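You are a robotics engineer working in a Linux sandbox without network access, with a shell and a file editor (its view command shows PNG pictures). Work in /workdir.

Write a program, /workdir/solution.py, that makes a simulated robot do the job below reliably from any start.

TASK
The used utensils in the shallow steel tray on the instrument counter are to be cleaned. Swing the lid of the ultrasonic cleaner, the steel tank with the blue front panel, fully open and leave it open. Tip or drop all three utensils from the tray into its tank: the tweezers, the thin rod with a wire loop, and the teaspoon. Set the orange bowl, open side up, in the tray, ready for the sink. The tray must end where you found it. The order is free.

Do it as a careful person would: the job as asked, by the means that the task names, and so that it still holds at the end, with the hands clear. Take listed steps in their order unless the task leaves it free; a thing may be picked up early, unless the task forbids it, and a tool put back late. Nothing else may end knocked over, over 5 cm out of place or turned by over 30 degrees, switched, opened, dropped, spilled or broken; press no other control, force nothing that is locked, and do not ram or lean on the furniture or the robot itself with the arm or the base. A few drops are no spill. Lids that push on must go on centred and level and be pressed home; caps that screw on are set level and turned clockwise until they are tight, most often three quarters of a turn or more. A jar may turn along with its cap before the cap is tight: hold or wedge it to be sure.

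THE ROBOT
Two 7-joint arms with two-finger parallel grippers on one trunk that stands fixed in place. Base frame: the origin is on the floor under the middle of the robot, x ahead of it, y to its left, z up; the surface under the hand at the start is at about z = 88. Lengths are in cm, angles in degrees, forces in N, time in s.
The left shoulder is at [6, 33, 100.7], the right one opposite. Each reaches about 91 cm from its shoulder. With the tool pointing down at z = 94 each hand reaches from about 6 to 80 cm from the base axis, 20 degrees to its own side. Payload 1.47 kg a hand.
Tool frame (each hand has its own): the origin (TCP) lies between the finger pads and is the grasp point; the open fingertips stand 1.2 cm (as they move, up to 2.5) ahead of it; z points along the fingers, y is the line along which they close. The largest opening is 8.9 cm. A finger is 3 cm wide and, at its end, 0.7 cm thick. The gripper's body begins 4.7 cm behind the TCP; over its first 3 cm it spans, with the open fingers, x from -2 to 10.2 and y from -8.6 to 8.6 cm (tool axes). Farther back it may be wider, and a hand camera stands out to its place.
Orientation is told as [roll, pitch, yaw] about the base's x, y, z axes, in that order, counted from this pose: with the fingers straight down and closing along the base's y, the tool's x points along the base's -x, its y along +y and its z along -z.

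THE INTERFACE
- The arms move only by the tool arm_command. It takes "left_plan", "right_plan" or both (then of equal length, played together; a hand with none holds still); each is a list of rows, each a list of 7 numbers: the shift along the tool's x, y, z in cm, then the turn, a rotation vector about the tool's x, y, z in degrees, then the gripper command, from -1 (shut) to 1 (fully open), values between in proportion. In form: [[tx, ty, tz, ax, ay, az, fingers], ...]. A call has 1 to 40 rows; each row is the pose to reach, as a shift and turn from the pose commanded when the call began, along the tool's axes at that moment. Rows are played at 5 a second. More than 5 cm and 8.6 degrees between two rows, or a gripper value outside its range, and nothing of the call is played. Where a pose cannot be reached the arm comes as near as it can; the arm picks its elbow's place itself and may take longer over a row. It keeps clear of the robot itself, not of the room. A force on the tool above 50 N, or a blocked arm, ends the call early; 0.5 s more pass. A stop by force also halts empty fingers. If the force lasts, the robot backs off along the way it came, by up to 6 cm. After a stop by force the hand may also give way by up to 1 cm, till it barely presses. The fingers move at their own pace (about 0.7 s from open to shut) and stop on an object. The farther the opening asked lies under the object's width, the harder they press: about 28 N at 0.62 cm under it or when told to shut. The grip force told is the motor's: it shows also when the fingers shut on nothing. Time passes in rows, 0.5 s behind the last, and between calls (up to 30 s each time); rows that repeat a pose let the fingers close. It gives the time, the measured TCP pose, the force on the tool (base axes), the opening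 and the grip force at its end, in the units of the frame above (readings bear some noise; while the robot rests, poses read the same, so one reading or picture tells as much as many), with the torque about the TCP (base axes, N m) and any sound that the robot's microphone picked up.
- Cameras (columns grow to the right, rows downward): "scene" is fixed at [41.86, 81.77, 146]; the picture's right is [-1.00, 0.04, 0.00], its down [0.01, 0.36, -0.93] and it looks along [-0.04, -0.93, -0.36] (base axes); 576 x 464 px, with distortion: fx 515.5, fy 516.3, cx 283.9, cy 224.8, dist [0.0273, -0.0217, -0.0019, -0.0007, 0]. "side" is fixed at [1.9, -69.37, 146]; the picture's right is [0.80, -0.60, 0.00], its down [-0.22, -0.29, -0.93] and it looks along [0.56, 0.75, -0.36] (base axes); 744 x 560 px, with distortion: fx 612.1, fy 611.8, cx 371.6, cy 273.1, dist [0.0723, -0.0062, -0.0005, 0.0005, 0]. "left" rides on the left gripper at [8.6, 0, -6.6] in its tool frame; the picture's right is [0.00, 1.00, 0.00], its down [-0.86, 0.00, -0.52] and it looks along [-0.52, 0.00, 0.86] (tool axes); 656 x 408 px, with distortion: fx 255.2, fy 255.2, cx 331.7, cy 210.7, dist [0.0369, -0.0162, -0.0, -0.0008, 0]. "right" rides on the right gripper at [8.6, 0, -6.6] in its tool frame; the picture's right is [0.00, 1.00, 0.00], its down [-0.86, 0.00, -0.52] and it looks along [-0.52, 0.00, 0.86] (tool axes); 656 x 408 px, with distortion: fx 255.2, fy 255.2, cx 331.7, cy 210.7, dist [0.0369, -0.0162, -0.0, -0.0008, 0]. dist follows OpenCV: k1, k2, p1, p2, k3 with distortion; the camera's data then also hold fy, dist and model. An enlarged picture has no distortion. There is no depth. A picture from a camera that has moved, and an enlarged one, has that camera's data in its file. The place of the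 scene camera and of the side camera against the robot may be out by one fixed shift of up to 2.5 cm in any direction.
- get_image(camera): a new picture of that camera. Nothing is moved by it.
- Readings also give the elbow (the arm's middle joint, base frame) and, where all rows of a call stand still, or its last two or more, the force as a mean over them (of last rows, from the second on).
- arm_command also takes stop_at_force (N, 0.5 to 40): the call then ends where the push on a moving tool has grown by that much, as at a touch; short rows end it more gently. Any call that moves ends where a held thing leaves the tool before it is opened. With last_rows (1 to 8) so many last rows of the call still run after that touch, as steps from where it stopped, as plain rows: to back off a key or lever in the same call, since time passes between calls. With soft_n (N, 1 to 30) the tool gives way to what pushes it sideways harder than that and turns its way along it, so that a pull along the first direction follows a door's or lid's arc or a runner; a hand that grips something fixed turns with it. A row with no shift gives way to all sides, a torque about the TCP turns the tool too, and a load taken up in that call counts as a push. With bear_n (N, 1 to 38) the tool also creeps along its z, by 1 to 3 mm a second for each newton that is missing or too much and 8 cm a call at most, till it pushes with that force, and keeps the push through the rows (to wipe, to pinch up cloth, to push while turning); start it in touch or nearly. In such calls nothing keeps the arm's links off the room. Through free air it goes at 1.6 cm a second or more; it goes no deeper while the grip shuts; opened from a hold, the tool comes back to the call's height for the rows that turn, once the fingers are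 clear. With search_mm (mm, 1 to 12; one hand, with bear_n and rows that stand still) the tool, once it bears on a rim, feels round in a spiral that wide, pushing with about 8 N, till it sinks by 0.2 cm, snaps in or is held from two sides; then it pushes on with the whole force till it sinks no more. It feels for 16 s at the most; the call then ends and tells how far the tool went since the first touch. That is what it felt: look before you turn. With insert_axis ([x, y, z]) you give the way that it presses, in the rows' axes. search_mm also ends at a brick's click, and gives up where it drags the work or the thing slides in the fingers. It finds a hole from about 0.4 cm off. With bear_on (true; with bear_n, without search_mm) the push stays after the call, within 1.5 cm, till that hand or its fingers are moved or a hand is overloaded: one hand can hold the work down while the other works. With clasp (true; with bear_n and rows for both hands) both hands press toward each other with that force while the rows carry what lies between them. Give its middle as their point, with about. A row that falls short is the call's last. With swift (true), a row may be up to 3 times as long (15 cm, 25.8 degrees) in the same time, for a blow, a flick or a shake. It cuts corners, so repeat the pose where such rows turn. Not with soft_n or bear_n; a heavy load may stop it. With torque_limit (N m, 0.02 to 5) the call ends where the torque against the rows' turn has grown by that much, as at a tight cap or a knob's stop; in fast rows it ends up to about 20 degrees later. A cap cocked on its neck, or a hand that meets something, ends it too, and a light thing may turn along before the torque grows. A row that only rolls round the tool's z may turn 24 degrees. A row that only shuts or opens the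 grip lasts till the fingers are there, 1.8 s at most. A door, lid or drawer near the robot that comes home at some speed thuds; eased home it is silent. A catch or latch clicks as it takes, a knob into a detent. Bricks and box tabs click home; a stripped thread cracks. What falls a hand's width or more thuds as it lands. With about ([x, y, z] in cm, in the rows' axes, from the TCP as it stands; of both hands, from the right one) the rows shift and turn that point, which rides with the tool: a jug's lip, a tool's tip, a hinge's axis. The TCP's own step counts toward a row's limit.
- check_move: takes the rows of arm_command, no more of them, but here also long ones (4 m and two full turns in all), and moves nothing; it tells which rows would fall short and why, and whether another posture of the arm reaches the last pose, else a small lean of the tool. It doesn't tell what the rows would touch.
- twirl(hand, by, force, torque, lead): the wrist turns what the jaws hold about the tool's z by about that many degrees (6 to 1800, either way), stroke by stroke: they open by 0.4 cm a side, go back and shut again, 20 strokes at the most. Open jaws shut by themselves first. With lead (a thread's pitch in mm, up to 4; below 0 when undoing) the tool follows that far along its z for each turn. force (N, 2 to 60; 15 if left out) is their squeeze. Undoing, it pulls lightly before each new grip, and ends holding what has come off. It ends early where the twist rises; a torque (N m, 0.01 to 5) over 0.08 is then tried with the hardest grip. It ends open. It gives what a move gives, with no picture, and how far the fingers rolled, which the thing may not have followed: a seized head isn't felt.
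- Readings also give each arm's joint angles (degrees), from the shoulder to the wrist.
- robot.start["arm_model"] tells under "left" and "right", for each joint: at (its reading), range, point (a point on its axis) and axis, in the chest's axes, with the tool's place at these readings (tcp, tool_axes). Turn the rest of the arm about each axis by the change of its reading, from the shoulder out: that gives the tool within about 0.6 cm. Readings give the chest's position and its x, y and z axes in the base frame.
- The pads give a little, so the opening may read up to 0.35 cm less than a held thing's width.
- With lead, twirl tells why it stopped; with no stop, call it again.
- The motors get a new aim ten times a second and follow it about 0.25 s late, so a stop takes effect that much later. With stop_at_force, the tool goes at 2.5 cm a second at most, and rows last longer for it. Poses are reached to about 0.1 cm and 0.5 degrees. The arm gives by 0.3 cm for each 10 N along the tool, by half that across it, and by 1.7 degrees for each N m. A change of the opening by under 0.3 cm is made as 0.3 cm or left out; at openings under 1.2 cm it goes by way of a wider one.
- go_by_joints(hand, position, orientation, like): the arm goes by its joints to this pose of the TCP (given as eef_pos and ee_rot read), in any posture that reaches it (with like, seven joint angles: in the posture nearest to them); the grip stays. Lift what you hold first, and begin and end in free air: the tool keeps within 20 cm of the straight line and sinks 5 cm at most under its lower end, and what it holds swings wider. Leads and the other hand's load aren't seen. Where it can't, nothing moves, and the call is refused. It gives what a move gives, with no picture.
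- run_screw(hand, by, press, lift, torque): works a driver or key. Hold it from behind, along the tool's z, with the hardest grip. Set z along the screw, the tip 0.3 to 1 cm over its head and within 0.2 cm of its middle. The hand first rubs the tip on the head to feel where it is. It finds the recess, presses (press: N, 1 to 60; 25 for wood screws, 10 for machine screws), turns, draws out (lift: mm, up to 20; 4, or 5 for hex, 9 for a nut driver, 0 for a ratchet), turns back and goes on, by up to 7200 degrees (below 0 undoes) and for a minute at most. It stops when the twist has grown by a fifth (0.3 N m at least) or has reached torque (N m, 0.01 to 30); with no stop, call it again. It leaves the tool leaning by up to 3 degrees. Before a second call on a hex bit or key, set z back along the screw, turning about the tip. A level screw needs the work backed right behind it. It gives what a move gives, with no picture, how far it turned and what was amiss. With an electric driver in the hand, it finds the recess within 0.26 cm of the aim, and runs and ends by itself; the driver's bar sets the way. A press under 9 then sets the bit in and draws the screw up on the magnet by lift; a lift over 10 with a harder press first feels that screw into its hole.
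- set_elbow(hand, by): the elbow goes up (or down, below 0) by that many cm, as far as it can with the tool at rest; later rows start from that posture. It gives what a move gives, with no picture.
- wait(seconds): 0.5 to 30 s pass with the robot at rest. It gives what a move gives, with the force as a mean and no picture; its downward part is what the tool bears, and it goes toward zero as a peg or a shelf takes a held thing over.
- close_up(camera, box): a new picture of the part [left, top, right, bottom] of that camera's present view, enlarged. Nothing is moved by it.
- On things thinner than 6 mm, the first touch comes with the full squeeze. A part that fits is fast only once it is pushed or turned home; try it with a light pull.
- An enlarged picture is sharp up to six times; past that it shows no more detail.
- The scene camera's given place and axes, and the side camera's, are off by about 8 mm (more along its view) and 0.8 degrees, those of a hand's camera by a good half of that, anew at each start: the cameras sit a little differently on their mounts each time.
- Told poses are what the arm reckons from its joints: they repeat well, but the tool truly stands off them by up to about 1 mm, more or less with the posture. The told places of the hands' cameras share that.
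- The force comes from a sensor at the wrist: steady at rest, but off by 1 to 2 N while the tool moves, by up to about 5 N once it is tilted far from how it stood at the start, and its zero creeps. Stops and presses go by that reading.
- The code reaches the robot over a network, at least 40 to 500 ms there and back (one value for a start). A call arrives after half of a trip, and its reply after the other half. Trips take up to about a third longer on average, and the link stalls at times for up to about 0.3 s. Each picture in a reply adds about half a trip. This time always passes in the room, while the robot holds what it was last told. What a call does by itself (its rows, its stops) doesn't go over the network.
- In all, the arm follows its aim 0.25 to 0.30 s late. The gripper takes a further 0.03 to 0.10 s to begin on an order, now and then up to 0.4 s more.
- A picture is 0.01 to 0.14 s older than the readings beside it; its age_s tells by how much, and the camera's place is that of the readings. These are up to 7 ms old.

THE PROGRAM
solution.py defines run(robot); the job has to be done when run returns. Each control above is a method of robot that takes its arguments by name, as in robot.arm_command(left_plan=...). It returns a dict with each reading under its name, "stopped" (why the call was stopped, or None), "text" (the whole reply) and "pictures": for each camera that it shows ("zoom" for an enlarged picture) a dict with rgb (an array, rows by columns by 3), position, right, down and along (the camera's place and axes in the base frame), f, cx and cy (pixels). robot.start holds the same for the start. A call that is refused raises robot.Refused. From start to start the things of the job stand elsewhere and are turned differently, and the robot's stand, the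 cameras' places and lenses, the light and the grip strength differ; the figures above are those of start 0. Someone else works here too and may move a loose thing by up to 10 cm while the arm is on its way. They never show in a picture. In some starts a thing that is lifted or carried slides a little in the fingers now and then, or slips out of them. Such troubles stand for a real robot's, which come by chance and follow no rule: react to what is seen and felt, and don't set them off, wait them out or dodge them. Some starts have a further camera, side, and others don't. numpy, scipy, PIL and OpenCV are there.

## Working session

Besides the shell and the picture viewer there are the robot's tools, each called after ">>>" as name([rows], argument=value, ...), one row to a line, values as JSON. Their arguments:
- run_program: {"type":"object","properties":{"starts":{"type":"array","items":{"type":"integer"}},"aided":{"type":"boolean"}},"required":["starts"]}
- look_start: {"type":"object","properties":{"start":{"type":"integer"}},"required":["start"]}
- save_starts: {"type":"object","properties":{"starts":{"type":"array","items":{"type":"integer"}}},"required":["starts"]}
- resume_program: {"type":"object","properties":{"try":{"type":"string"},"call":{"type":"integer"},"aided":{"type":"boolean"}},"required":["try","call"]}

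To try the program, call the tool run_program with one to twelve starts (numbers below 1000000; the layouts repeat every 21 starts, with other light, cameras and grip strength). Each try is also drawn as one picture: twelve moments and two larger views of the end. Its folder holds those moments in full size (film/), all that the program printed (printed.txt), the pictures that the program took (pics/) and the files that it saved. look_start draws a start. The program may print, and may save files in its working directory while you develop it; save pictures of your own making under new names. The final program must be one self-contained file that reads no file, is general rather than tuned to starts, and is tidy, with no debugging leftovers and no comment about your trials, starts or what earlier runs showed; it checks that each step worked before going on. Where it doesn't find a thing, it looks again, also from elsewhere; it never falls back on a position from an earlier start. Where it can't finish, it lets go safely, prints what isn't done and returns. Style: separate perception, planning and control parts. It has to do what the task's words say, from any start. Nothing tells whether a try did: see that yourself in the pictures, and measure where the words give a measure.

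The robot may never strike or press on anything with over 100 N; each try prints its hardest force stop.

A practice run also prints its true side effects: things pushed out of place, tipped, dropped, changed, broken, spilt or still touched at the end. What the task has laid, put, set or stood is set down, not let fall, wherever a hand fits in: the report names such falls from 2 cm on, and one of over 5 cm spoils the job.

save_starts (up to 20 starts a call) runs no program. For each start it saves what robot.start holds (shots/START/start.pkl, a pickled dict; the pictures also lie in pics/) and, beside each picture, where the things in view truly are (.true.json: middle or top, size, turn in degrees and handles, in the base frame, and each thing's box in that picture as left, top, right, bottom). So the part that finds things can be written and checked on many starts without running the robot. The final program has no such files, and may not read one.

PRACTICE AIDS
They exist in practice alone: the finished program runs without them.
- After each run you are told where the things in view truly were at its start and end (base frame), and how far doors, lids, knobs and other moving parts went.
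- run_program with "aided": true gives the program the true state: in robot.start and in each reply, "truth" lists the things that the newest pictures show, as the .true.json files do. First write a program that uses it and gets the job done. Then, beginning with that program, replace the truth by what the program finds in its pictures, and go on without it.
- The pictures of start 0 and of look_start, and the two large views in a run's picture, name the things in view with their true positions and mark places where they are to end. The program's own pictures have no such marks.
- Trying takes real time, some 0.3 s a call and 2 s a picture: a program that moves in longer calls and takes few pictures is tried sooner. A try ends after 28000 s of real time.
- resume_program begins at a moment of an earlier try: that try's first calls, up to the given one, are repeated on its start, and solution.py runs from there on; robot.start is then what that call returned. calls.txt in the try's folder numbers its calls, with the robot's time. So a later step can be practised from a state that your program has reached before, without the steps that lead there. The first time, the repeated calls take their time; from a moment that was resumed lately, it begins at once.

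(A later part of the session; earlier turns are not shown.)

```bash
cd /workdir; cat src/30_views.py src/32_patterns.py
```

```text
# ======================================================================================
# Perception
# ======================================================================================

class View:
    """A hand camera's picture, freed of distortion. The mount corrects the camera's told place."""

    def __init__(self, picture, tool, gap, mount=Pose([0, 0, 0])):
        self.tool, self.gap = tool, gap
        self.told = Pose(picture["position"], np.column_stack([picture[k] for k in ("right", "down", "along")]))
        self.camera = self.told * mount
        self.lens = np.array([[picture["f"], 0, picture["cx"]],
                              [0, picture.get("fy", picture["f"]), picture["cy"]], [0, 0, 1]])
        self.size = picture["rgb"].shape[1::-1]
        columns, rows = cv2.initUndistortRectifyMap(self.lens, np.array(picture.get("dist", np.zeros(5))),
                                                    None, self.lens, self.size, cv2.CV_32FC1)
        self.rgb = cv2.remap(picture["rgb"], columns, rows, cv2.INTER_CUBIC,
                             borderMode=cv2.BORDER_REPLICATE).astype(np.float32)
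        cast = np.median((self.rgb[::4, ::4] + 5) / (self.rgb[::4, ::4, 1:2] + 5), axis=(0, 1))
        self.tint = np.clip(cast, 0.8, 1.25)

    def pixels(self, local):
        """Columns and rows of points in the camera's frame."""
        return (local[..., :2] / np.maximum(local[..., 2:], 0.1)) @ self.lens[:2, :2] + self.lens[:2, 2]

    def project(self, points):
        return self.pixels(self.camera.into(points))

    def on_level(self, pixel, z):
        """Where the ray through a pixel meets the level z."""
        ray = self.camera.R @ np.linalg.solve(self.lens, [*pixel, 1.0])
        return self.camera.p + ray * (z - self.camera.p[2]) / ray[2]

    @cached_property
    def free(self):
        """1 where the picture shows the room, 0 on the hand's own fingers and along the border."""
        mask = np.zeros(self.size[::-1], np.uint8)
        mask[2:-2, 2:-2] = 1
        for box in finger_boxes(self.gap) + palm_boxes(self.gap)[:3]:
            corners = np.array(list(product(*np.reshape(box, (3, 2)) + [-0.2, 0.2])))
            cv2.fillConvexPoly(mask, cv2.convexHull(self.project(self.tool.out(corners)).astype(np.int32)), 0)
        return mask.astype(np.float32)


def sample(image, pixels):
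    """Interpolated values of an image at (column, row) places; 0 outside."""
    grid = np.asarray(pixels, np.float32)
    values = cv2.remap(image, grid.reshape(-1, grid.shape[-2], 2), None, cv2.INTER_LINEAR)
    return values.reshape(grid.shape[:-1] + image.shape[2:])


# ---- How a camera truly sits on its hand, told by the outline of the open fingers ----

# Edges of one open finger in the tool frame; the finger lies to the same side of each.
FINGER_EDGES = [((-1.5, 4.44, -2.0), (-1.5, 4.44, 0.7)),
                ((-1.0, 4.44, 1.2), (1.0, 4.44, 1.2)),
                ((1.55, 4.7, 1.2), (1.55, 5.05, 1.2)),
                ((1.55, 5.16, 1.0), (1.55, 5.16, 0.2)),
                ((0.8, 5.84, 0.0), (0.8, 5.84, -2.0))]
MOUNT_SPREAD = np.array([0.3, 0.3, 0.6, 0.4, 0.4, 0.4])      # cm and degrees


def mount_pose(values):
    return Pose(values[:3], turn(values[3:], 1.0))


def finger_outline(view):
    """Points on the fingers' outline in the told camera frame, and outward normals in the picture."""
    to_camera = view.told.inverse() * view.tool
    points, normals = [], []
    for (start, end), side in product(FINGER_EDGES, (1, -1)):
        line = to_camera.out(np.linspace(start, end, 10) * [1, side, 1])
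        across, down = np.ptp(view.pixels(line), axis=0) * np.sign(np.diff(view.pixels(line[[0, -1]]), axis=0)[0])
        points.append(line)
        normals += [side * np.array([down, -across]) / np.hypot(across, down)] * len(line)
    return np.vstack(points), np.array(normals)


def find_mount(views):
    """The correction of a hand camera's told place, from its pictures with the fingers wide open."""
    points, normals = finger_outline(views[0])
    pixels = views[0].pixels
    greys = [cv2.GaussianBlur(view.rgb.mean(axis=2), (0, 0), 0.8) for view in views]
    shifts = np.array(list(product(np.arange(-1.2, 1.21, 0.15), np.arange(-1.2, 1.21, 0.15), np.arange(-2.1, 2.11, 0.15))))
    places = pixels(points - shifts[:, None])
    contrast = sum(np.clip(np.log((sample(grey, places + 3 * normals) + 8) / (sample(grey, places - 3 * normals) + 8)),
                           -0.7, 0.7) for grey in greys)
    values = np.append(shifts[contrast.mean(axis=1).argmax()], np.zeros(3))
    for reach in (5.0, 2.5):
        steps = np.linspace(-reach, reach, 41)
        places = pixels(mount_pose(values).into(points))
        across = places + steps[:, None, None] * normals
        rises = np.array([sample(grey, across + normals) - sample(grey, across - normals) for grey in greys])
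        found, weight = steps[rises.argmax(axis=1)], np.clip(rises.max(axis=1) / 20, 0, 1)

        def misfit(trial):
            moved = np.sum((pixels(mount_pose(trial).into(points)) - places) * normals, axis=1)
            return np.append(weight * (moved - found), 2 * trial / MOUNT_SPREAD)

        values = optimize.least_squares(misfit, values, loss="soft_l1", f_scale=1.0).x
    find_mount.debug = (values, found, weight)
    return mount_pose(values)


# ---- Matching patterns of edges and colour -------------------------------------------

def no_paint(rgb):
    return np.zeros(rgb.shape[:2], np.float32)


def dark_paint(rgb):
    """How much darker each place is than its surroundings."""
    light = np.log(rgb.mean(axis=2) + 8)
    return np.clip((ndimage.median_filter(light[::3, ::3], 13).repeat(3, 0).repeat(3, 1)
                    [:light.shape[0], :light.shape[1]] - light) / 0.5, 0, 1)


def blue_paint(rgb):
    return np.clip((rgb[..., 2] - rgb[..., 0]) / (rgb.mean(axis=2) + 10) / 0.25 - 0.6, 0, 1)


def brass_paint(rgb):
    """How much yellower each place is than its surroundings."""
    yellow = (rgb[..., 0] - rgb[..., 2]) / (rgb.mean(axis=2) + 15)
    around = ndimage.median_filter(yellow[::4, ::4], 9).repeat(4, 0).repeat(4, 1)
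    return np.clip((yellow - around[:yellow.shape[0], :yellow.shape[1]] - 0.04) / 0.2, 0, 1)


class TopView:
    """A picture redrawn as a level at height z would look from above, as edge and paint features."""

    def __init__(self, view, middle, reach, z, cell, paint=no_paint):
        self.eye, self.z, self.cell = view.camera.p, z, cell
        self.corner = np.asarray(middle[:2], float) - reach
        x, y = np.meshgrid(*(low + np.arange(0, 2 * r, cell)
                             for low, r in zip(self.corner, np.broadcast_to(reach, 2))))
        pixels = view.project(np.dstack([x, y, np.full_like(x, z)]))
        self.free = cv2.erode(sample(view.free, pixels), np.ones((5, 5))) > 0.99
        self.rgb = cv2.GaussianBlur(sample(view.rgb, pixels), (0, 0), 0.7)
        down, across = np.gradient(np.log(self.rgb.mean(axis=2) + 15))
        slope = (across + 1j * down) * self.free
        grain = max(2.5 * np.median(np.abs(slope[self.free])), 0.008) if self.free.any() else 1.0
        edges = slope ** 2 / (np.abs(slope) ** 2 + grain ** 2)
        self.features = np.dstack([edges.real, edges.imag, paint(self.rgb) * self.free,
                                   self.free]).astype(np.float32)

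    def read(self, points):
        """Features at the places where the points appear."""
        on_level = self.eye + (points - self.eye) * (self.z - self.eye[2]) / (points[..., 2:] - self.eye[2])
        return sample(self.features, (on_level[..., :2] - self.corner) / self.cell)


class Pattern:
    """Points of a thing with what is expected there: an edge across a normal, or paint."""

    def __init__(self, points, edges, paints):
        self.points, self.edges, self.paints = points, edges, paints

    @classmethod
    def outline(cls, line, weight=1.0, spacing=0.25):
        """An edge along a line given by its corners."""
        line = np.array(line, float)
        run = np.append(0, np.cumsum(np.linalg.norm(np.diff(line, axis=0), axis=1)))
        stops = np.linspace(0, run[-1], int(run[-1] / spacing) + 2)
        points = np.column_stack([np.interp(stops, run, values) for values in line.T])
        along = np.diff(points, axis=0) @ [1, 1j, 0]
        edges = -(along / np.abs(along)) ** 2 * weight / len(along)
        return cls((points[1:] + points[:-1]) / 2, edges, np.zeros(len(along)))

    @classmethod
    def painted(cls, points, weight):
        points = np.reshape(points, (-1, 3))
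        return cls(points, np.zeros(len(points), complex), np.full(len(points), weight / len(points)))

    def __add__(self, other):
        return Pattern(np.vstack([self.points, other.points]), np.append(self.edges, other.edges),
                       np.append(self.paints, other.paints))

    def weights(self, yaw):
        edges = self.edges * np.exp(2j * np.radians(yaw))
        return np.column_stack([edges.real, edges.imag, self.paints])

    def score(self, tops, pose):
        """Agreement with the pictures, as a mean over what they show of the pattern."""
        features = sum(top.read(pose.out(self.points)) for top in tops)
        seen = max(features[:, 3].mean(), 0.7 * min(len(tops), 2))
        return float(np.sum(features[:, :3] * self.weights(pose.yaw)) / seen)

    def search(self, tops, z, yaws, allowed=None, count=1):
        """The best few poses of the pattern, standing at height z, in top views of one grid."""
        grid = tops[0]
        total = sum(top.features for top in tops)
        features = total[..., :3] / np.maximum(total[..., 3:], min(len(tops), 2))
        half = int(np.linalg.norm(self.points[:, :2], axis=1).max() / grid.cell) + 2
        best, best_yaw = np.full(grid.free.shape, -np.inf), np.zeros(grid.free.shape)
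        features = cv2.copyMakeBorder(features, *[half] * 4, cv2.BORDER_CONSTANT)
        for yaw in yaws:
            columns, rows = np.rint((self.points @ turn(UP, yaw).T)[:, :2] / grid.cell + half).astype(int).T
            kernel = np.zeros((2 * half + 1, 2 * half + 1, 3), np.float32)
            np.add.at(kernel, (rows, columns), self.weights(yaw))
            scores = cv2.matchTemplate(features, kernel, cv2.TM_CCORR)
            best_yaw[scores > best] = yaw
            best = np.maximum(best, scores)
        rows, columns = np.nonzero(best == ndimage.maximum_filter(best, 7))
        poses = (Pose.upright(*grid.corner + grid.cell * np.array([columns[i], rows[i]]), z,
                              best_yaw[rows[i], columns[i]]) for i in np.argsort(-best[rows, columns]))
        return list(islice(filter(allowed, poses), count))

    def refine(self, tops, pose):
        """The best pose nearby, and its score."""
        size = np.linalg.norm(self.points[:, :2], axis=1).max()

        def posed(step):
            return Pose.upright(*pose.p[:2] + step[:2], pose.p[2], pose.yaw + np.degrees(step[2] / size))

        result = optimize.minimize(lambda step: -self.score(tops, posed(step)), np.zeros(3), method="Nelder-Mead",
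                                   options={"initial_simplex": np.vstack([np.zeros(3), 1.5 * tops[0].cell * np.eye(3)]),
                                            "xatol": 0.01, "fatol": 1e-3})
        return posed(result.x), -result.fun


def ring(radius, z, count=32):
    angles = np.linspace(0, 2 * np.pi, count + 1)
    return np.column_stack([radius * np.cos(angles), radius * np.sin(angles), np.full(count + 1, z)])


def rounded_box(half_x, half_y, radius, z):
    quarter = ring(radius, 0, 16)
    corners = [quarter[4 * i:4 * i + 5] + [sx * (half_x - radius), sy * (half_y - radius), z]
               for i, (sx, sy) in enumerate(((1, 1), (-1, 1), (-1, -1), (1, -1)))]
    return np.vstack(corners + [corners[0][:1]])


# ---- The cleaner and the tray --------------------------------------------------------

WORK_MIDDLE, WORK_REACH = np.array([50.0, 0.0]), np.array([32.0, 45.0])
KNOB_TOP, LID_TOP = 21.0, 18.8
KNOB_AHEAD = 5.0             # of the cleaner's middle

KNOB_PATTERN = (Pattern.painted([ring(r, KNOB_TOP - 0.2, 12) for r in (0.3, 0.7, 1.05)], 0.6)
                + Pattern.painted(ring(2.6, KNOB_TOP - 1), -0.6)
                + Pattern.outline(ring(Cleaner.KNOB_RADIUS, KNOB_TOP - 0.2), 0.4))
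LID_PATTERN = (Pattern.outline(rounded_box(8.0, 13.0, 1.5, LID_TOP) + [KNOB_AHEAD - 0.1, 0, 0], spacing=0.5)
               + Pattern.painted([(KNOB_AHEAD - Cleaner.HALF_DEPTH, y, z)
                                  for y in range(-11, 12) for z in (2.5, 5.0, 7.5)], 0.5))
TRAY_PATTERN = (Pattern.outline(rounded_box(9.7, 6.25, 1.2, Tray.HEIGHT), 0.7)
                + Pattern.outline(rounded_box(9.35, 5.85, 0.9, Tray.FLOOR + 0.1), 0.3))


def find_cleaner(views):
    """The shut cleaner: a dark knob on the lid's level with the lid's edges and the blue panel around it."""
    knob_tops = [TopView(view, WORK_MIDDLE, WORK_REACH, COUNTER_Z + KNOB_TOP - 0.2, 0.25, dark_paint) for view in views]
    best, best_score = None, 0.0
    for knob in KNOB_PATTERN.search(knob_tops, COUNTER_Z, [0], count=3):
        knob, knob_score = KNOB_PATTERN.refine(knob_tops, knob)
        tops = [TopView(view, knob.p, 25, COUNTER_Z + LID_TOP, 0.25, blue_paint) for view in views]
        yaw = max(range(0, 360, 2), key=lambda a: LID_PATTERN.score(tops, Pose(knob.p, turn(UP, a))))
        lid, lid_score = LID_PATTERN.refine(tops, Pose(knob.p, turn(UP, yaw)))
        if knob_score > 0.0 and lid_score > 0.0 and knob_score + lid_score > best_score:
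            best, best_score = Cleaner(Pose(knob.p + KNOB_AHEAD * lid.R[:, 0], lid.R)), knob_score + lid_score
            find_cleaner.debug = (knob_score, lid_score, lid.p - knob.p)
    return best


def find_knob(view, cleaner):
    """The cleaner, placed anew by a near picture of its knob; None if the knob isn't about there."""
    expected = cleaner.pose.out([-KNOB_AHEAD, 0, 0])
    tops = [TopView(view, expected, 7, COUNTER_Z + KNOB_TOP - 0.2, 0.2, dark_paint)]
    knob, score = KNOB_PATTERN.refine(tops, KNOB_PATTERN.search(tops, COUNTER_Z, [0])[0])
    find_knob.debug = score
    return Cleaner(cleaner.pose.shifted(knob.p - expected)) if score > 0.0 else None


def find_tray(views, middle=WORK_MIDDLE, reach=WORK_REACH):
    tops = [TopView(view, middle, reach, COUNTER_Z + Tray.HEIGHT, 0.25) for view in views]
    found = [TRAY_PATTERN.refine(tops, pose) for pose in TRAY_PATTERN.search(tops, COUNTER_Z, range(0, 180, 3), count=3)]
    pose, score = max(found, key=lambda pair: pair[1])
    find_tray.debug = sorted([round(s, 2) for _, s in found])[::-1]
    return Tray(pose) if score > 0.0 else None


def tank_is_open(view, cleaner):
    """True if the tank's mouth shows where the shut lid's knob would."""
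    knob = cleaner.pose * Pose([-KNOB_AHEAD, 0, 0])
    tops = [TopView(view, cleaner.pose.p, 18, COUNTER_Z + Cleaner.HEIGHT, 0.2, dark_paint)]
    knob_score = KNOB_PATTERN.refine(tops, knob)[1]
    mouth_score = Pattern.outline(rounded_box(7.0, 12.0, 1.5, Cleaner.HEIGHT)).refine(tops, cleaner.pose)[1]
    tank_is_open.debug = (knob_score, mouth_score)
    return knob_score < 0.55
```

```bash
cd /workdir; cat src/34_utensils.py src/36_bowl.py
```

```text
# ---- The utensils --------------------------------------------------------------------

def mirrored(line):
    return np.array(line, float) * [1, -1, 1]


def both_sides(line, weight):
    return Pattern.outline(line, weight / 2, 0.15) + Pattern.outline(mirrored(line), weight / 2, 0.15)


def stripes(line, weight):
    points = Pattern.outline(line, spacing=0.15).points
    return Pattern.painted([points, mirrored(points)], weight)


def utensil_patterns():
    blade = [(-4.8, 0.1, 0.4), (-1.0, 0.38, 0.4), (4.8, 0.42, 0.4)]
    tweezers = (stripes(blade, 0.75) + stripes([(-4.8, 0.8, 0.4), (4.8, 1.15, 0.4)], -0.5)
                + stripes([(5.2, 0.3, 0.4), (6.2, 0.3, 0.4)], -0.1) + stripes([(-5.2, 0, 0.4), (-6.2, 0, 0.4)], -0.1)
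                + both_sides(np.add(blade, [0, 0.12, 0]), 0.4))
    rod = (stripes([(-2.9, 0.12, 0.35), (2.9, 0.12, 0.35)], 0.55) + stripes([(-5.0, 0.7, 0.3), (5.0, 0.7, 0.3)], -0.5)
           + both_sides([(-3.0, 0.3, 0.3), (3.0, 0.3, 0.3)], 0.15))
    for end in (-1, 1):
        rod += (both_sides([(3.1 * end, 0.12, 0.3), (5.2 * end, 0.12, 0.3)], 0.08)
                + stripes([(3.3 * end, 0.35, 0.3), (5.0 * end, 0.35, 0.3)], -0.08)
                + Pattern.outline(ring(0.4, 0.3, 12) + [5.6 * end, 0, 0], 0.1, 0.15))
    handle = [(-6.9, 0.38, 0.15), (-4.5, 0.4, 0.3), (-2.5, 0.34, 0.65), (-0.6, 0.26, 1.05), (1.6, 0.22, 1.3)]
    scoop = ring(1.0, 0) * [2.45, 1.42, 0] + [4.55, 0, 1.05]
    teaspoon = (both_sides(handle, 0.4) + Pattern.outline(scoop, 0.7, 0.15)
                + stripes(np.multiply(handle, [1, 0, 1]), -0.4))
    return {"tweezers": tweezers, "rod": rod, "teaspoon": teaspoon}


UTENSIL_PATTERNS = utensil_patterns()
UTENSIL_LEVEL = {"tweezers": 0.4, "rod": 0.3, "teaspoon": 0.9}
UTENSIL_SCORE = {"tweezers": 0.0, "rod": 0.0, "teaspoon": 0.0}


def utensil_candidates(kind, views, middle, reach, z, yaws, allowed=None):
    """Likely poses of a utensil that lies on the level z, with their scores."""
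    pattern = UTENSIL_PATTERNS[kind]
    tops = [TopView(view, middle, reach, z + UTENSIL_LEVEL[kind], 0.1, brass_paint) for view in views]
    found = (pattern.refine(tops, pose) for pose in pattern.search(tops, z, yaws, allowed, count=6))
    return sorted(((score, Utensil(kind, pose)) for pose, score in found if score > UTENSIL_SCORE[kind]),
                  key=lambda pair: -pair[0])


def find_utensils(kinds, views, tray, middle, reach, allowed):
    """At most one utensil of each kind, no two of them in the same place."""
    candidates = []
    for kind in kinds:
        candidates += utensil_candidates(kind, views, middle, reach, tray.level(middle),
                                         range(0, 180 if kind == "rod" else 360, 4), lambda pose: allowed(pose.p))
    found = []
    for _, utensil in sorted(candidates, key=lambda pair: -pair[0]):
        if all(utensil.kind != known.kind and not utensil.coincides(known) for known in found):
            found.append(Utensil(utensil.kind, utensil.pose.at_height(tray.level(utensil.pose.p))))
    return found


def follow_utensil(view, utensil):
    """A better estimate of a utensil by a near picture; None if it is no longer there."""
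    pose = utensil.pose
    found = utensil_candidates(utensil.kind, [view], pose.p, 9, pose.p[2], pose.yaw + np.arange(-6, 7, 2),
                               lambda near: norm(near.p - pose.p) < 0.8)
    return found[0][1] if found else None


# ---- The bowl ------------------------------------------------------------------------

COMPASS = ring(1.0, 0, 48)[:-1, :2]
BOWL_POINTS = np.vstack([ring(radius, height, 48) for radius, height in Bowl.PROFILE])
BOWL_MISFIT = 0.25           # the most that its outline may be off, on average


def orange_patches(view):
    """Outlines (pixels) of the strongly orange patches in a picture."""
    red, green, blue = np.moveaxis(cv2.GaussianBlur(view.rgb, (0, 0), 0.8) / view.tint, 2, 0)
    mask = ((red - blue) / (red + 8) > 0.42) & (green > 0.33 * red) & (green < 0.9 * red)
    mask = cv2.morphologyEx(mask.astype(np.uint8), cv2.MORPH_OPEN, np.ones((5, 5)))
    contours = cv2.findContours(mask, cv2.RETR_EXTERNAL, cv2.CHAIN_APPROX_NONE)[0]
    return [contour[:, 0].astype(float) for contour in contours if cv2.contourArea(contour) > 300]


class Silhouette:
    """How far an orange patch reaches in each direction of the picture in which it isn't cut off."""

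    def __init__(self, view, patch):
        extremes = patch[(patch @ COMPASS.T).argmax(axis=0)]
        seen = sample(view.free, extremes + 4 * COMPASS) > 0.99
        self.view, self.ways = view, COMPASS[seen]
        self.extents = np.sum(extremes * COMPASS, axis=1)[seen] + 0.5
        self.place = view.on_level(patch.mean(axis=0), COUNTER_Z + Bowl.HEIGHT)

    def misfit(self, pose):
        """By how much (cm) the outline of a bowl at that pose is off."""
        scale = norm(pose.p - self.view.camera.p) / self.view.lens[0, 0]
        return scale * ((self.view.project(pose.out(BOWL_POINTS)) @ self.ways.T).max(axis=0) - self.extents)


def fit_bowl(silhouettes, start, tilting=False):
    """The pose near start that fits best, and its misfit. Unless tilting, only x and y change."""
    def posed(step):
        step = np.pad(step, (0, 5 - len(step)))
        return Pose(start.p + step[:3], turn([*step[3:], 0], 10.0) @ start.R)

    fit = optimize.least_squares(lambda step: np.concatenate([s.misfit(posed(step)) for s in silhouettes]),
                                 np.zeros(5 if tilting else 2), loss="soft_l1", f_scale=0.1)
    return posed(fit.x), float(np.mean(np.abs(fit.fun)))


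def bowl_silhouette(view, like):
    """The patch that looks most like a bowl with that height and tilt: misfit, pose and silhouette."""
    fits = [(np.inf, None, None)]
    for silhouette in (Silhouette(view, patch) for patch in orange_patches(view)):
        if len(silhouette.ways) > len(COMPASS) / 2 and np.all(np.abs(silhouette.place[:2] - WORK_MIDDLE) < WORK_REACH):
            pose, misfit = fit_bowl([silhouette], Pose([*silhouette.place[:2], like.p[2]], like.R))
            fits.append((misfit, pose, silhouette))
    return min(fits, key=lambda fit: fit[0])


def follow_bowl(view, bowl):
    """The bowl's place by one picture, given its height and tilt."""
    misfit, pose, _ = bowl_silhouette(view, bowl.pose)
    return Bowl(pose) if misfit < BOWL_MISFIT else None


def find_bowl(views, tray):
    """The bowl by pictures from two or more places. It counts as tilted only if it clearly is."""
    fits = sorted((bowl_silhouette(view, Pose([0, 0, COUNTER_Z])) for view in views), key=lambda fit: fit[0])
    fits = [fit for fit in fits if fit[0] < 1.0 and norm(fit[1].p - fits[0][1].p) < 4]
    if not fits:
        return None
    start, silhouettes = fits[0][1], [fit[2] for fit in fits]
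    pose, misfit = fit_bowl(silhouettes, start.at_height(tray.level(start.p)))
    if len(fits) > 1:
        tilted, tilted_misfit = fit_bowl(silhouettes, pose, tilting=True)
        find_bowl.debug = (misfit, tilted_misfit, Bowl(tilted).tilt)
        if Bowl(tilted).tilt > 8 and tilted_misfit < 0.6 * misfit:
            pose, misfit = tilted, tilted_misfit
    return Bowl(pose) if misfit < BOWL_MISFIT else None


# ---- Taking pictures -----------------------------------------------------------------

class Eyes:
    """The two hand cameras."""

    def __init__(self, robot, arms):
        self.robot, self.arms = robot, arms
        self.mounts = {hand: Pose([0, 0, 0]) for hand in HANDS}

    def view(self, hand, picture):
        return View(picture, self.arms.pose(hand), self.arms.gap(hand), self.mounts[hand])

    def look(self, hand):
        return self.view(hand, self.robot.get_image(camera=hand)["pictures"][hand])

    def look_closely(self, hand, points):
        """An enlarged picture of the part of the view that holds the points."""
        start = self.robot.start["pictures"][hand]
        local = (self.arms.pose(hand) * CAMERA_IN_TOOL * self.mounts[hand]).into(points)
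        pixels = start["f"] * local[:, :2] / np.maximum(local[:, 2:], 1.0) + [start["cx"], start["cy"]]
        size = np.array(start["rgb"].shape[1::-1])
        low = np.clip(pixels.min(axis=0) - 10, 0, size - 60)
        high = np.clip(pixels.max(axis=0) + 10, low + 60, size)
        reply = self.robot.close_up(camera=hand, box=[int(value) for value in (*low, *high)])
        return self.view(hand, reply["pictures"]["zoom"])

    def calibrate(self, hand, views):
        """Learns the camera's mount from views with wide open fingers, and corrects those views."""
        self.mounts[hand] = find_mount(views)
        for view in views:
            view.camera = view.told * self.mounts[hand]
```

```bash
cd /workdir; cat src/40_planning.py src/50_control.py
```

```text
# ======================================================================================
# Planning
# ======================================================================================

def azimuth(hand, point):
    return bearing(point - SHOULDER[hand])


def wrist_roll(hand, pose):
    """The last joint's angle, roughly: 0 with the camera facing away from the shoulder."""
    return wrap(split_axes(pose.R)[0] - azimuth(hand, pose.backed(WRIST_BACK).p) - 180)


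def reach_margin(hand, pose):
    """By how much the arm could stretch farther; negative where it can't take the pose."""
    if abs(wrist_roll(hand, pose)) > 158:
        return -1.0
    flange = pose.backed(WRIST_BACK).p - SHOULDER[hand]
    along = flange @ pose.R[:, 2]
    aside = norm(flange - along * pose.R[:, 2])
    return ARM_SPAN - float(np.hypot(along, aside - WRIST_ASIDE))


def interpolate(hand, start, goal, step, step_angle):
    """Poses from start (left out) to goal; the wrist rolls the way that its range allows."""
    yaws, tilts = [], []
    for pose in (start, goal):
        yaws.append(azimuth(hand, pose.backed(WRIST_BACK).p) + 180 + wrist_roll(hand, pose))
        tilts.append(split_axes(pose.R)[1])
    angle = np.hypot(yaws[1] - yaws[0], norm(tilts[1] - tilts[0]))
    count = int(np.ceil(max(norm(goal.p - start.p) / step, angle / step_angle, 1e-6)))
    return [Pose(start.p + s * (goal.p - start.p),
                 turn(tilts[0] + s * (tilts[1] - tilts[0]), 1.0)
                 @ tool_axes(yaws[0] + s * (yaws[1] - yaws[0])))
            for s in np.arange(1, count + 1) / count]


def densify(hand, start, waypoints, step=3.0, step_angle=15.0):
    poses = []
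    for goal in waypoints:
        poses += interpolate(hand, start, goal, step, step_angle)
        start = goal
    return poses


def clearance(poses, points, solids):
    """Least distance from the solids of tool-frame points as they are taken through the poses."""
    cloud = np.vstack([pose.out(points) for pose in poses])
    return min(solid.distance(cloud) for solid in solids)


CABINET = Solid([(CABINET_X, 200, -200, 200, HEADROOM_Z, 300)])
COUNTER = Solid([(0, 200, -200, 200, 0, COUNTER_Z)])


REST_JOINTS = [0, -50, 0, 130, 0, 65, 0]
SURVEY_JOINTS = [42, -50, 0, 127, -22, 63, 30]


def rest_pose(hand):
    return Pose([36, 38 * np.sign(SHOULDER[hand][1]), 126], tool_axes(180, 45, 0))


def plan_route(hand, start, goal, points, solids):
    """Waypoints to the goal that keep the given tool-frame points clear of the solids."""
    top = max(start.p[2], goal.p[2])
    routes = [[goal], [Pose(start.p, goal.R), goal], [Pose(goal.p, start.R), goal]]
    for z in (top, max(top, 116.0), max(top, 126.0)):
        up, over = start.at_height(z), goal.at_height(z)
        routes += [[up, over, goal], [up, Pose(up.p, goal.R), over, goal]]
        for x in (36.0, 30.0):
            out, back = (pose.shifted([min(0.0, x - pose.p[0]), 0, 0]) for pose in (up, over))
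            routes.append([up, out, back, over, goal])
    wanted = min(2.5, clearance([start, goal], points, solids) - 0.1)
    best, best_room = None, -np.inf
    for route in routes:
        poses = densify(hand, start, route)
        room = clearance(poses, points, solids)
        room += min(0.0, min(reach_margin(hand, pose) for pose in poses) - 1.0)
        if room >= wanted:
            return route
        if room > best_room:
            best, best_room = route, room
    return best if best_room > min(0.3, wanted - 0.5) else None


# ---- The lid: one hand lifts it by the knob, the other pushes it on from below -------

HANDOVER_ANGLE = 40.0
KNOB_GAP = 5.5
KNOB_IN_TOOL = np.array([-0.4, 0.0, 1.3])
PUSH_RADIUS = 13.0


class KnobHold:
    def __init__(self, cleaner, hand, swerve, tilt):
        self.cleaner, self.hand, self.swerve, self.tilt = cleaner, hand, swerve, tilt
        shut = cleaner.lid_frame(0)
        knob = shut.out(Cleaner.KNOB)
        heading = azimuth(hand, knob) + swerve
        R = tool_axes(heading + 180, tilt, heading)
        self.on_lid = shut.inverse() * Pose(knob - R @ KNOB_IN_TOOL, R)

    def on(self, cleaner):
        return KnobHold(cleaner, self.hand, self.swerve, self.tilt)

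    def pose(self, angle):
        return self.cleaner.lid_frame(angle) * self.on_lid


class LidPush:
    def __init__(self, cleaner, hand, swerve, tilt, aside):
        self.cleaner, self.hand, self.swerve, self.tilt, self.aside = cleaner, hand, swerve, tilt, aside
        heading = azimuth(hand, cleaner.lid_frame(60).out([-PUSH_RADIUS, aside, 0])) + swerve
        self.R = tool_axes(heading + 180, tilt, heading)

    def on(self, cleaner):
        return LidPush(cleaner, self.hand, self.swerve, self.tilt, self.aside)

    def pose(self, angle, short=0.0):
        """The shut fingertips against the lid's underside, or that much short of it."""
        lid = self.cleaner.lid_frame(angle)
        pose = Pose(lid.out([-PUSH_RADIUS, self.aside, 0]), self.R).backed(fingertip(0))
        local = lid.into(pose.out(finger_points(0)))
        under = (local[:, 0] > Cleaner.LID[0]) & (np.abs(local[:, 1]) < Cleaner.LID[3])
        return pose.shifted((Cleaner.LID[4] - short - local[under, 2].max()) * lid.R[:, 2])

    def entry(self):
        inside = self.pose(HANDOVER_ANGLE, short=1.5)
        return [inside.backed(distance) for distance in (10.0, 5.0, 0.0)]


def angle_reached(move, pose):
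    """The lid's angle at which a knob hold or a push comes nearest to the pose."""
    return min(np.arange(0, Cleaner.OPEN_ANGLE + 10, 0.5), key=lambda angle: norm(move.pose(angle).p - pose.p))


def plan_lid(cleaner):
    """Pairs of a knob hold and a push by the other hand, the most promising first."""
    fixed = [cleaner.body(), CABINET]
    holds, pushes = [], []
    for hand, swerve, tilt in product(HANDS, (0, -15, 15), (45, 55, 65)):
        hold = KnobHold(cleaner, hand, swerve, tilt)
        poses = [hold.pose(0), hold.pose(HANDOVER_ANGLE), hold.pose(HANDOVER_ANGLE).backed(4)]
        reach = min(reach_margin(hand, pose) for pose in poses)
        room = min(clearance(poses, palm_points(KNOB_GAP), fixed),
                   clearance(poses[:1], palm_points(KNOB_GAP), [cleaner.lid(0)]))
        if reach > 1.5 and room > 1.0:
            holds.append((0.3 * min(reach, 8) + min(room, 3) - 0.05 * abs(swerve) - 0.03 * tilt, hold))
    angles = np.arange(HANDOVER_ANGLE, Cleaner.OPEN_ANGLE + 1, 15)
    for hand, swerve, tilt, aside in product(HANDS, (0, -15, 15, -30, 30), (65, 75), (-9, -6, 6, 9)):
        push = LidPush(cleaner, hand, swerve, tilt, aside)
        poses = [push.pose(angle) for angle in angles]
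        reach = min(reach_margin(hand, pose) for pose in poses)
        room = min(clearance(poses + push.entry(), hand_points(0), fixed),
                   2 * clearance(push.entry(), hand_points(0), [cleaner.lid(HANDOVER_ANGLE)]),
                   *(clearance([pose], palm_points(0), [cleaner.lid(angle)])
                     for pose, angle in zip(poses, angles)))
        facing = push.R[:, 2] @ cleaner.lid_frame(HANDOVER_ANGLE).R[:, 2]
        if reach > 1.5 and room > 1.0:
            pushes.append((0.3 * min(reach, 8) + min(room, 3) - 0.05 * abs(swerve)
                           + 6 * min(facing, 0.15), push))
    pairs = []
    for (hold_score, hold), (push_score, push) in product(holds, pushes):
        if hold.hand != push.hand:
            pairs.append((hold_score + push_score, hold, push))
    pairs.sort(key=lambda pair: -pair[0])
    ranked = []
    for score, hold, push in pairs[:150]:
        holder = hand_solid(hold.pose(HANDOVER_ANGLE), KNOB_GAP)
        room = clearance(push.entry(), hand_points(0), [holder])
        if room > 1.5:
            ranked.append((score + min(room, 5), hold, push))
    return [(hold, push) for _, hold, push in sorted(ranked, key=lambda pair: -pair[0])]


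# ---- The utensils --------------------------------------------------------------------

class Pinch:
    """A pose with the fingertips on the floor to both sides of a utensil."""

    def __init__(self, hand, utensil, pose, gap, score):
        self.hand, self.utensil, self.pose, self.gap, self.score = hand, utensil, pose, gap, score

    def on(self, utensil):
        """The same pinch on a better estimate of the utensil."""
        pose = utensil.pose * self.utensil.pose.inverse() * self.pose
        return Pinch(self.hand, utensil, pose, self.gap, self.score)

    def lookout(self):
        """A pose above it from which the fingers don't hide the utensil."""
        return self.pose.backed(9).shifted(-2.8 * self.pose.R[:, 0])


def plan_pinch(hand, utensil, low, tall):
    """The pinch with most room. Fingers may graze low solids; tall ones need a wider berth."""
    near = np.vstack([np.zeros((0, 3))] + [solid.edge_points(0.4) for solid in low])
    near = near[np.linalg.norm(near - utensil.pose.p, axis=1) < 16]
    best = None
    for along, flip, lean, play, offset in product(Utensil.HOLDS[utensil.kind], (0, 180),
                                                   (0, -6, 6, -12, 12, -20, 20), (1.6, 1.0, 0.65),
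                                                   (0, -0.15, 0.15)):
        width, height = utensil.contact(along)
        gap = round(max(1.25, width + play), 2)
        R = tool_axes(utensil.pose.yaw + flip, lean, utensil.pose.yaw + 90)
        slant = np.sin(np.radians(lean))
        tips = (gap / 2 + 0.72) * abs(slant)
        aside = offset + (height - tips) * slant
        pose = Pose(utensil.pose.out([along, aside, tips]), R).backed(fingertip(gap))
        bite = height - tips - width / 2 * abs(slant)
        inside = (gap - width) / 2 - abs(offset)
        score = (-0.04 * abs(along) - 0.006 * abs(lean) - 0.1 * play + 3 * min(bite - 0.3, 0)
                 - 0.002 * max(0.0, abs(wrist_roll(hand, pose)) - 60))
        if bite < 0.1 or reach_margin(hand, pose) < 1.5 or (best and score + min(inside, 0.5) < best.score):
            continue
        beside = min(inside, hand_solid(pose, gap).distance(near) if len(near) else 1.0)
        pinch = Pinch(hand, utensil, pose, gap, score)
        berth = clearance([pose, pose.backed(4.5), pinch.lookout()], palm_points(gap), tall)
        pinch.score += min(beside, 0.5) + 2 * min(beside, 0.1) - 0.2 + 0.5 * min(berth - 1.8, 0)
        if berth > 0.5 and (best is None or pinch.score > best.score):
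            best = pinch
    return best


def plan_drop(hand, cleaner, held_points):
    """A pose that holds the utensil low in the tank, lengthwise and clear of the walls."""
    solids = [cleaner.body(), cleaner.lid(), CABINET]
    middle = held_points.mean(axis=0)
    best, best_score = None, -np.inf
    for flip, tilt, forward, depth in product((90, -90), (0, 12, 24), (0, -1, -2), (3.5, 2.0)):
        target = cleaner.pose.out([forward, 0, Cleaner.HEIGHT - depth])
        R = tool_axes(cleaner.pose.yaw + flip, tilt, azimuth(hand, target))
        pose = Pose(target - R @ middle, R)
        poses = [pose, pose.raised(4), pose.raised(8)]
        reach = min(reach_margin(hand, p) for p in poses)
        room = min(clearance(poses, hand_points(3.0), solids), clearance(poses, held_points, solids) - 2)
        score = (min(room, 2.5) + 0.3 * min(reach, 6) + 0.3 * depth - 0.02 * tilt
                 - 0.01 * abs(wrist_roll(hand, pose)))
        if reach > 1.0 and room > 0.5 and score > best_score:
            best, best_score = pose, score
    return best


def utensil_hand(cleaner):
    """The hand that reaches into the tank without passing over the open lid."""
    def ease(hand):
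        way = cleaner.pose.p - SHOULDER[hand]
        return direction(bearing(way)) @ cleaner.pose.R[:, 0] - norm(way) / 40
    return max(HANDS, key=ease)



# ---- The bowl ------------------------------------------------------------------------

RIM_GAP = 3.6
RIM_BITE = 2.0               # how far the fingertips reach down past the rim
RIM_SLOPE = 12.0


CARRY_HEIGHT = 4.0           # of the bowl's foot over the counter


class RimHold:
    """The hand astride the bowl's wall, on the side of it that has the given bearing."""

    def __init__(self, hand, side, flip):
        self.hand = hand
        rim = (Bowl.RADIUS - 0.15) * direction(side) + Bowl.HEIGHT * UP
        self.on_bowl = Pose(rim, tool_axes(side + flip, RIM_SLOPE, side + 180)).backed(fingertip(0) - RIM_BITE)

    def pose(self, bowl_pose):
        return bowl_pose * self.on_bowl


def plan_bowl(bowl, tray, tall):
    """The hold with most room, both where the bowl stands and in the tray."""
    best, best_score = None, -np.inf
    for hand, side, flip in product(HANDS, range(0, 360, 15), (90, -90)):
        hold = RimHold(hand, side, flip)
        poses = [hold.pose(bowl.pose), hold.pose(Pose(tray.pose.p))]
        if min(reach_margin(hand, pose.raised(up)) for pose in poses for up in (0, 10)) < 1.5:
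            continue
        room = min(clearance(densify(hand, poses[0], poses[1:]) + poses[:1], hand_points(RIM_GAP), tall),
                   3 + clearance(poses[:1], finger_points(RIM_GAP), [tray.walls()]))
        score = (min(room, 6) - 0.02 * max(abs(wrist_roll(hand, pose)) for pose in poses)
                 - 0.05 * abs(bowl.pose.p[1] - SHOULDER[hand][1]) - 0.5 * direction(side)[0])
        if room > 0.8 and score > best_score:
            best, best_score = hold, score
    return best


def plan_carry(bowl, tray, tall):
    """Poses of the bowl on a low way from where it stands to over the tray's middle."""
    z = COUNTER_Z + max(CARRY_HEIGHT, bowl.pose.p[2] - COUNTER_Z + 2)
    start, goal = Pose(bowl.pose.p).at_height(z), Pose(tray.pose.p).at_height(COUNTER_Z + CARRY_HEIGHT)
    corner = np.array([goal.p[0], start.p[1], goal.p[2]])
    middle = (start.p + goal.p) / 2
    best, best_room = None, -np.inf
    for via in (middle, (middle + corner) / 2, corner):
        places = np.vstack([np.linspace(start.p, via, 8)[1:], np.linspace(via, goal.p, 8)])
        room = min(2.0, clearance([Pose(place) for place in places], BOWL_POINTS, tall))
        if room > best_room:
            best, best_room = [start, Pose(via), goal], room
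    return best


# ---- Places to look from -------------------------------------------------------------

def survey_pose(hand, aside=16.0, z=126.0):
    """Looking ahead and down over the whole counter."""
    side = np.sign(SHOULDER[hand][1])
    return Pose([36, aside * side, z], tool_axes(180 - 14 * side, 45, -14 * side))


def plan_views(hand, target, height, yaws, tall):
    """For each yaw that allows it, a pose with the fingers down and the target in plain sight."""
    poses = []
    for yaw in yaws:
        for z in (height, height + 5, height + 10):
            pose = Pose(target + z * UP + (6.2 - 0.38 * z) * direction(yaw), tool_axes(yaw))
            sight = np.linspace(pose.out(CAMERA_IN_TOOL.p), target + UP, 30)
            if (reach_margin(hand, pose) > 1.5 and clearance([pose], hand_points(MAX_GAP), tall) > 1.5
                    and min(solid.distance(sight) for solid in tall) > 0.3):
                poses.append(pose)
                break
    return poses


def easy_yaws(hand, target, base):
    """Yaws along and across the base yaw, those along it first, each pair by the wrist's ease."""
    def strain(yaw):
        return abs(wrist_roll(hand, Pose(target, tool_axes(yaw))))
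    return [yaw for offset in (0, 90, 45, 135) for yaw in sorted((base + offset, base + offset + 180), key=strain)]
# ======================================================================================
# Control
# ======================================================================================

class Trouble(Exception):
    """A step did not work out; the job looks again and tries anew."""


class Dropped(Trouble):
    """A held thing has left the fingers."""


class Arms:
    """Moves the hands through poses given in the base frame, and keeps the newest readings."""

    MAX_ROWS = 40

    def __init__(self, robot):
        self.robot = robot
        self.readings = dict(robot.start)
        self.asked_gap = {hand: self.gap(hand) for hand in HANDS}

    def pose(self, hand):
        R = Rotation.from_euler("xyz", self.readings[hand + "_ee_rot"], degrees=True).as_matrix()
        return Pose(self.readings[hand + "_eef_pos"], R @ TOOL_DOWN)

    def gap(self, hand):
        return self.readings[hand + "_finger_gap"]

    def force(self, hand):
        return np.array(self.readings[hand + "_ft_force"])

    def _rows(self, hand, poses):
        start = self.pose(hand).inverse()
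        fingers = float(np.clip(2 * self.asked_gap[hand] / MAX_GAP - 1, -1, 1))
        steps = [start * pose for pose in poses]
        return [[*step.p.tolist(), *Rotation.from_matrix(step.R).as_rotvec(degrees=True).tolist(), fingers]
                for step in steps]

    def _call(self, control, **arguments):
        try:
            self.readings = control(**arguments)
        except self.robot.Refused as refusal:
            raise Trouble(f"a move was refused: {refusal}") from refusal
        stopped = self.readings["stopped"]
        if stopped and "left the tool" in stopped:
            raise Dropped("the held thing slipped out of the fingers")
        return stopped

    def _check_arrival(self, hand, goal):
        pose = self.pose(hand)
        if norm(pose.p - goal.p) > 1.0 or pose.angle_to(goal) > 4.0:
            raise Trouble(f"the {hand} hand fell short of a pose")

    def _play(self, hand, poses, **options):
        """Plays one pose a row; returns why it was stopped, or None."""
        for first in range(0, len(poses), self.MAX_ROWS):
            part = poses[first:first + self.MAX_ROWS]
            stopped = self._call(self.robot.arm_command, **{hand + "_plan": self._rows(hand, part)}, **options)
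            if stopped:
                return stopped
            self._check_arrival(hand, part[-1])
        return None

    def swing(self, hand, goal, joints):
        """Goes by the joints, so as to end in a known posture."""
        angles = Rotation.from_matrix(goal.R @ TOOL_DOWN).as_euler("xyz", degrees=True)
        self._call(self.robot.go_by_joints, hand=hand, position=goal.p.tolist(),
                   orientation=angles.tolist(), like=joints)
        self._check_arrival(hand, goal)

    def move(self, hand, route, step=3.5):
        stopped = self._play(hand, densify(hand, self.pose(hand), route, step, 8.0))
        if stopped:
            raise Trouble(f"a move was stopped: {stopped}")

    def feel(self, hand, route, force, step=0.5):
        """Follows the route gently; tells whether a touch ended it."""
        return self._play(hand, densify(hand, self.pose(hand), route, step, 6.0), stop_at_force=force) is not None

    def grip(self, hand, gap):
        """Sets the opening with the hand at rest; returns the opening reached."""
        self.asked_gap[hand] = gap
        self._play(hand, [self.pose(hand)] * 2)
        return self.gap(hand)

    def holding(self, hand):
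        return self.asked_gap[hand] == 0 and self.gap(hand) > 0.15
```

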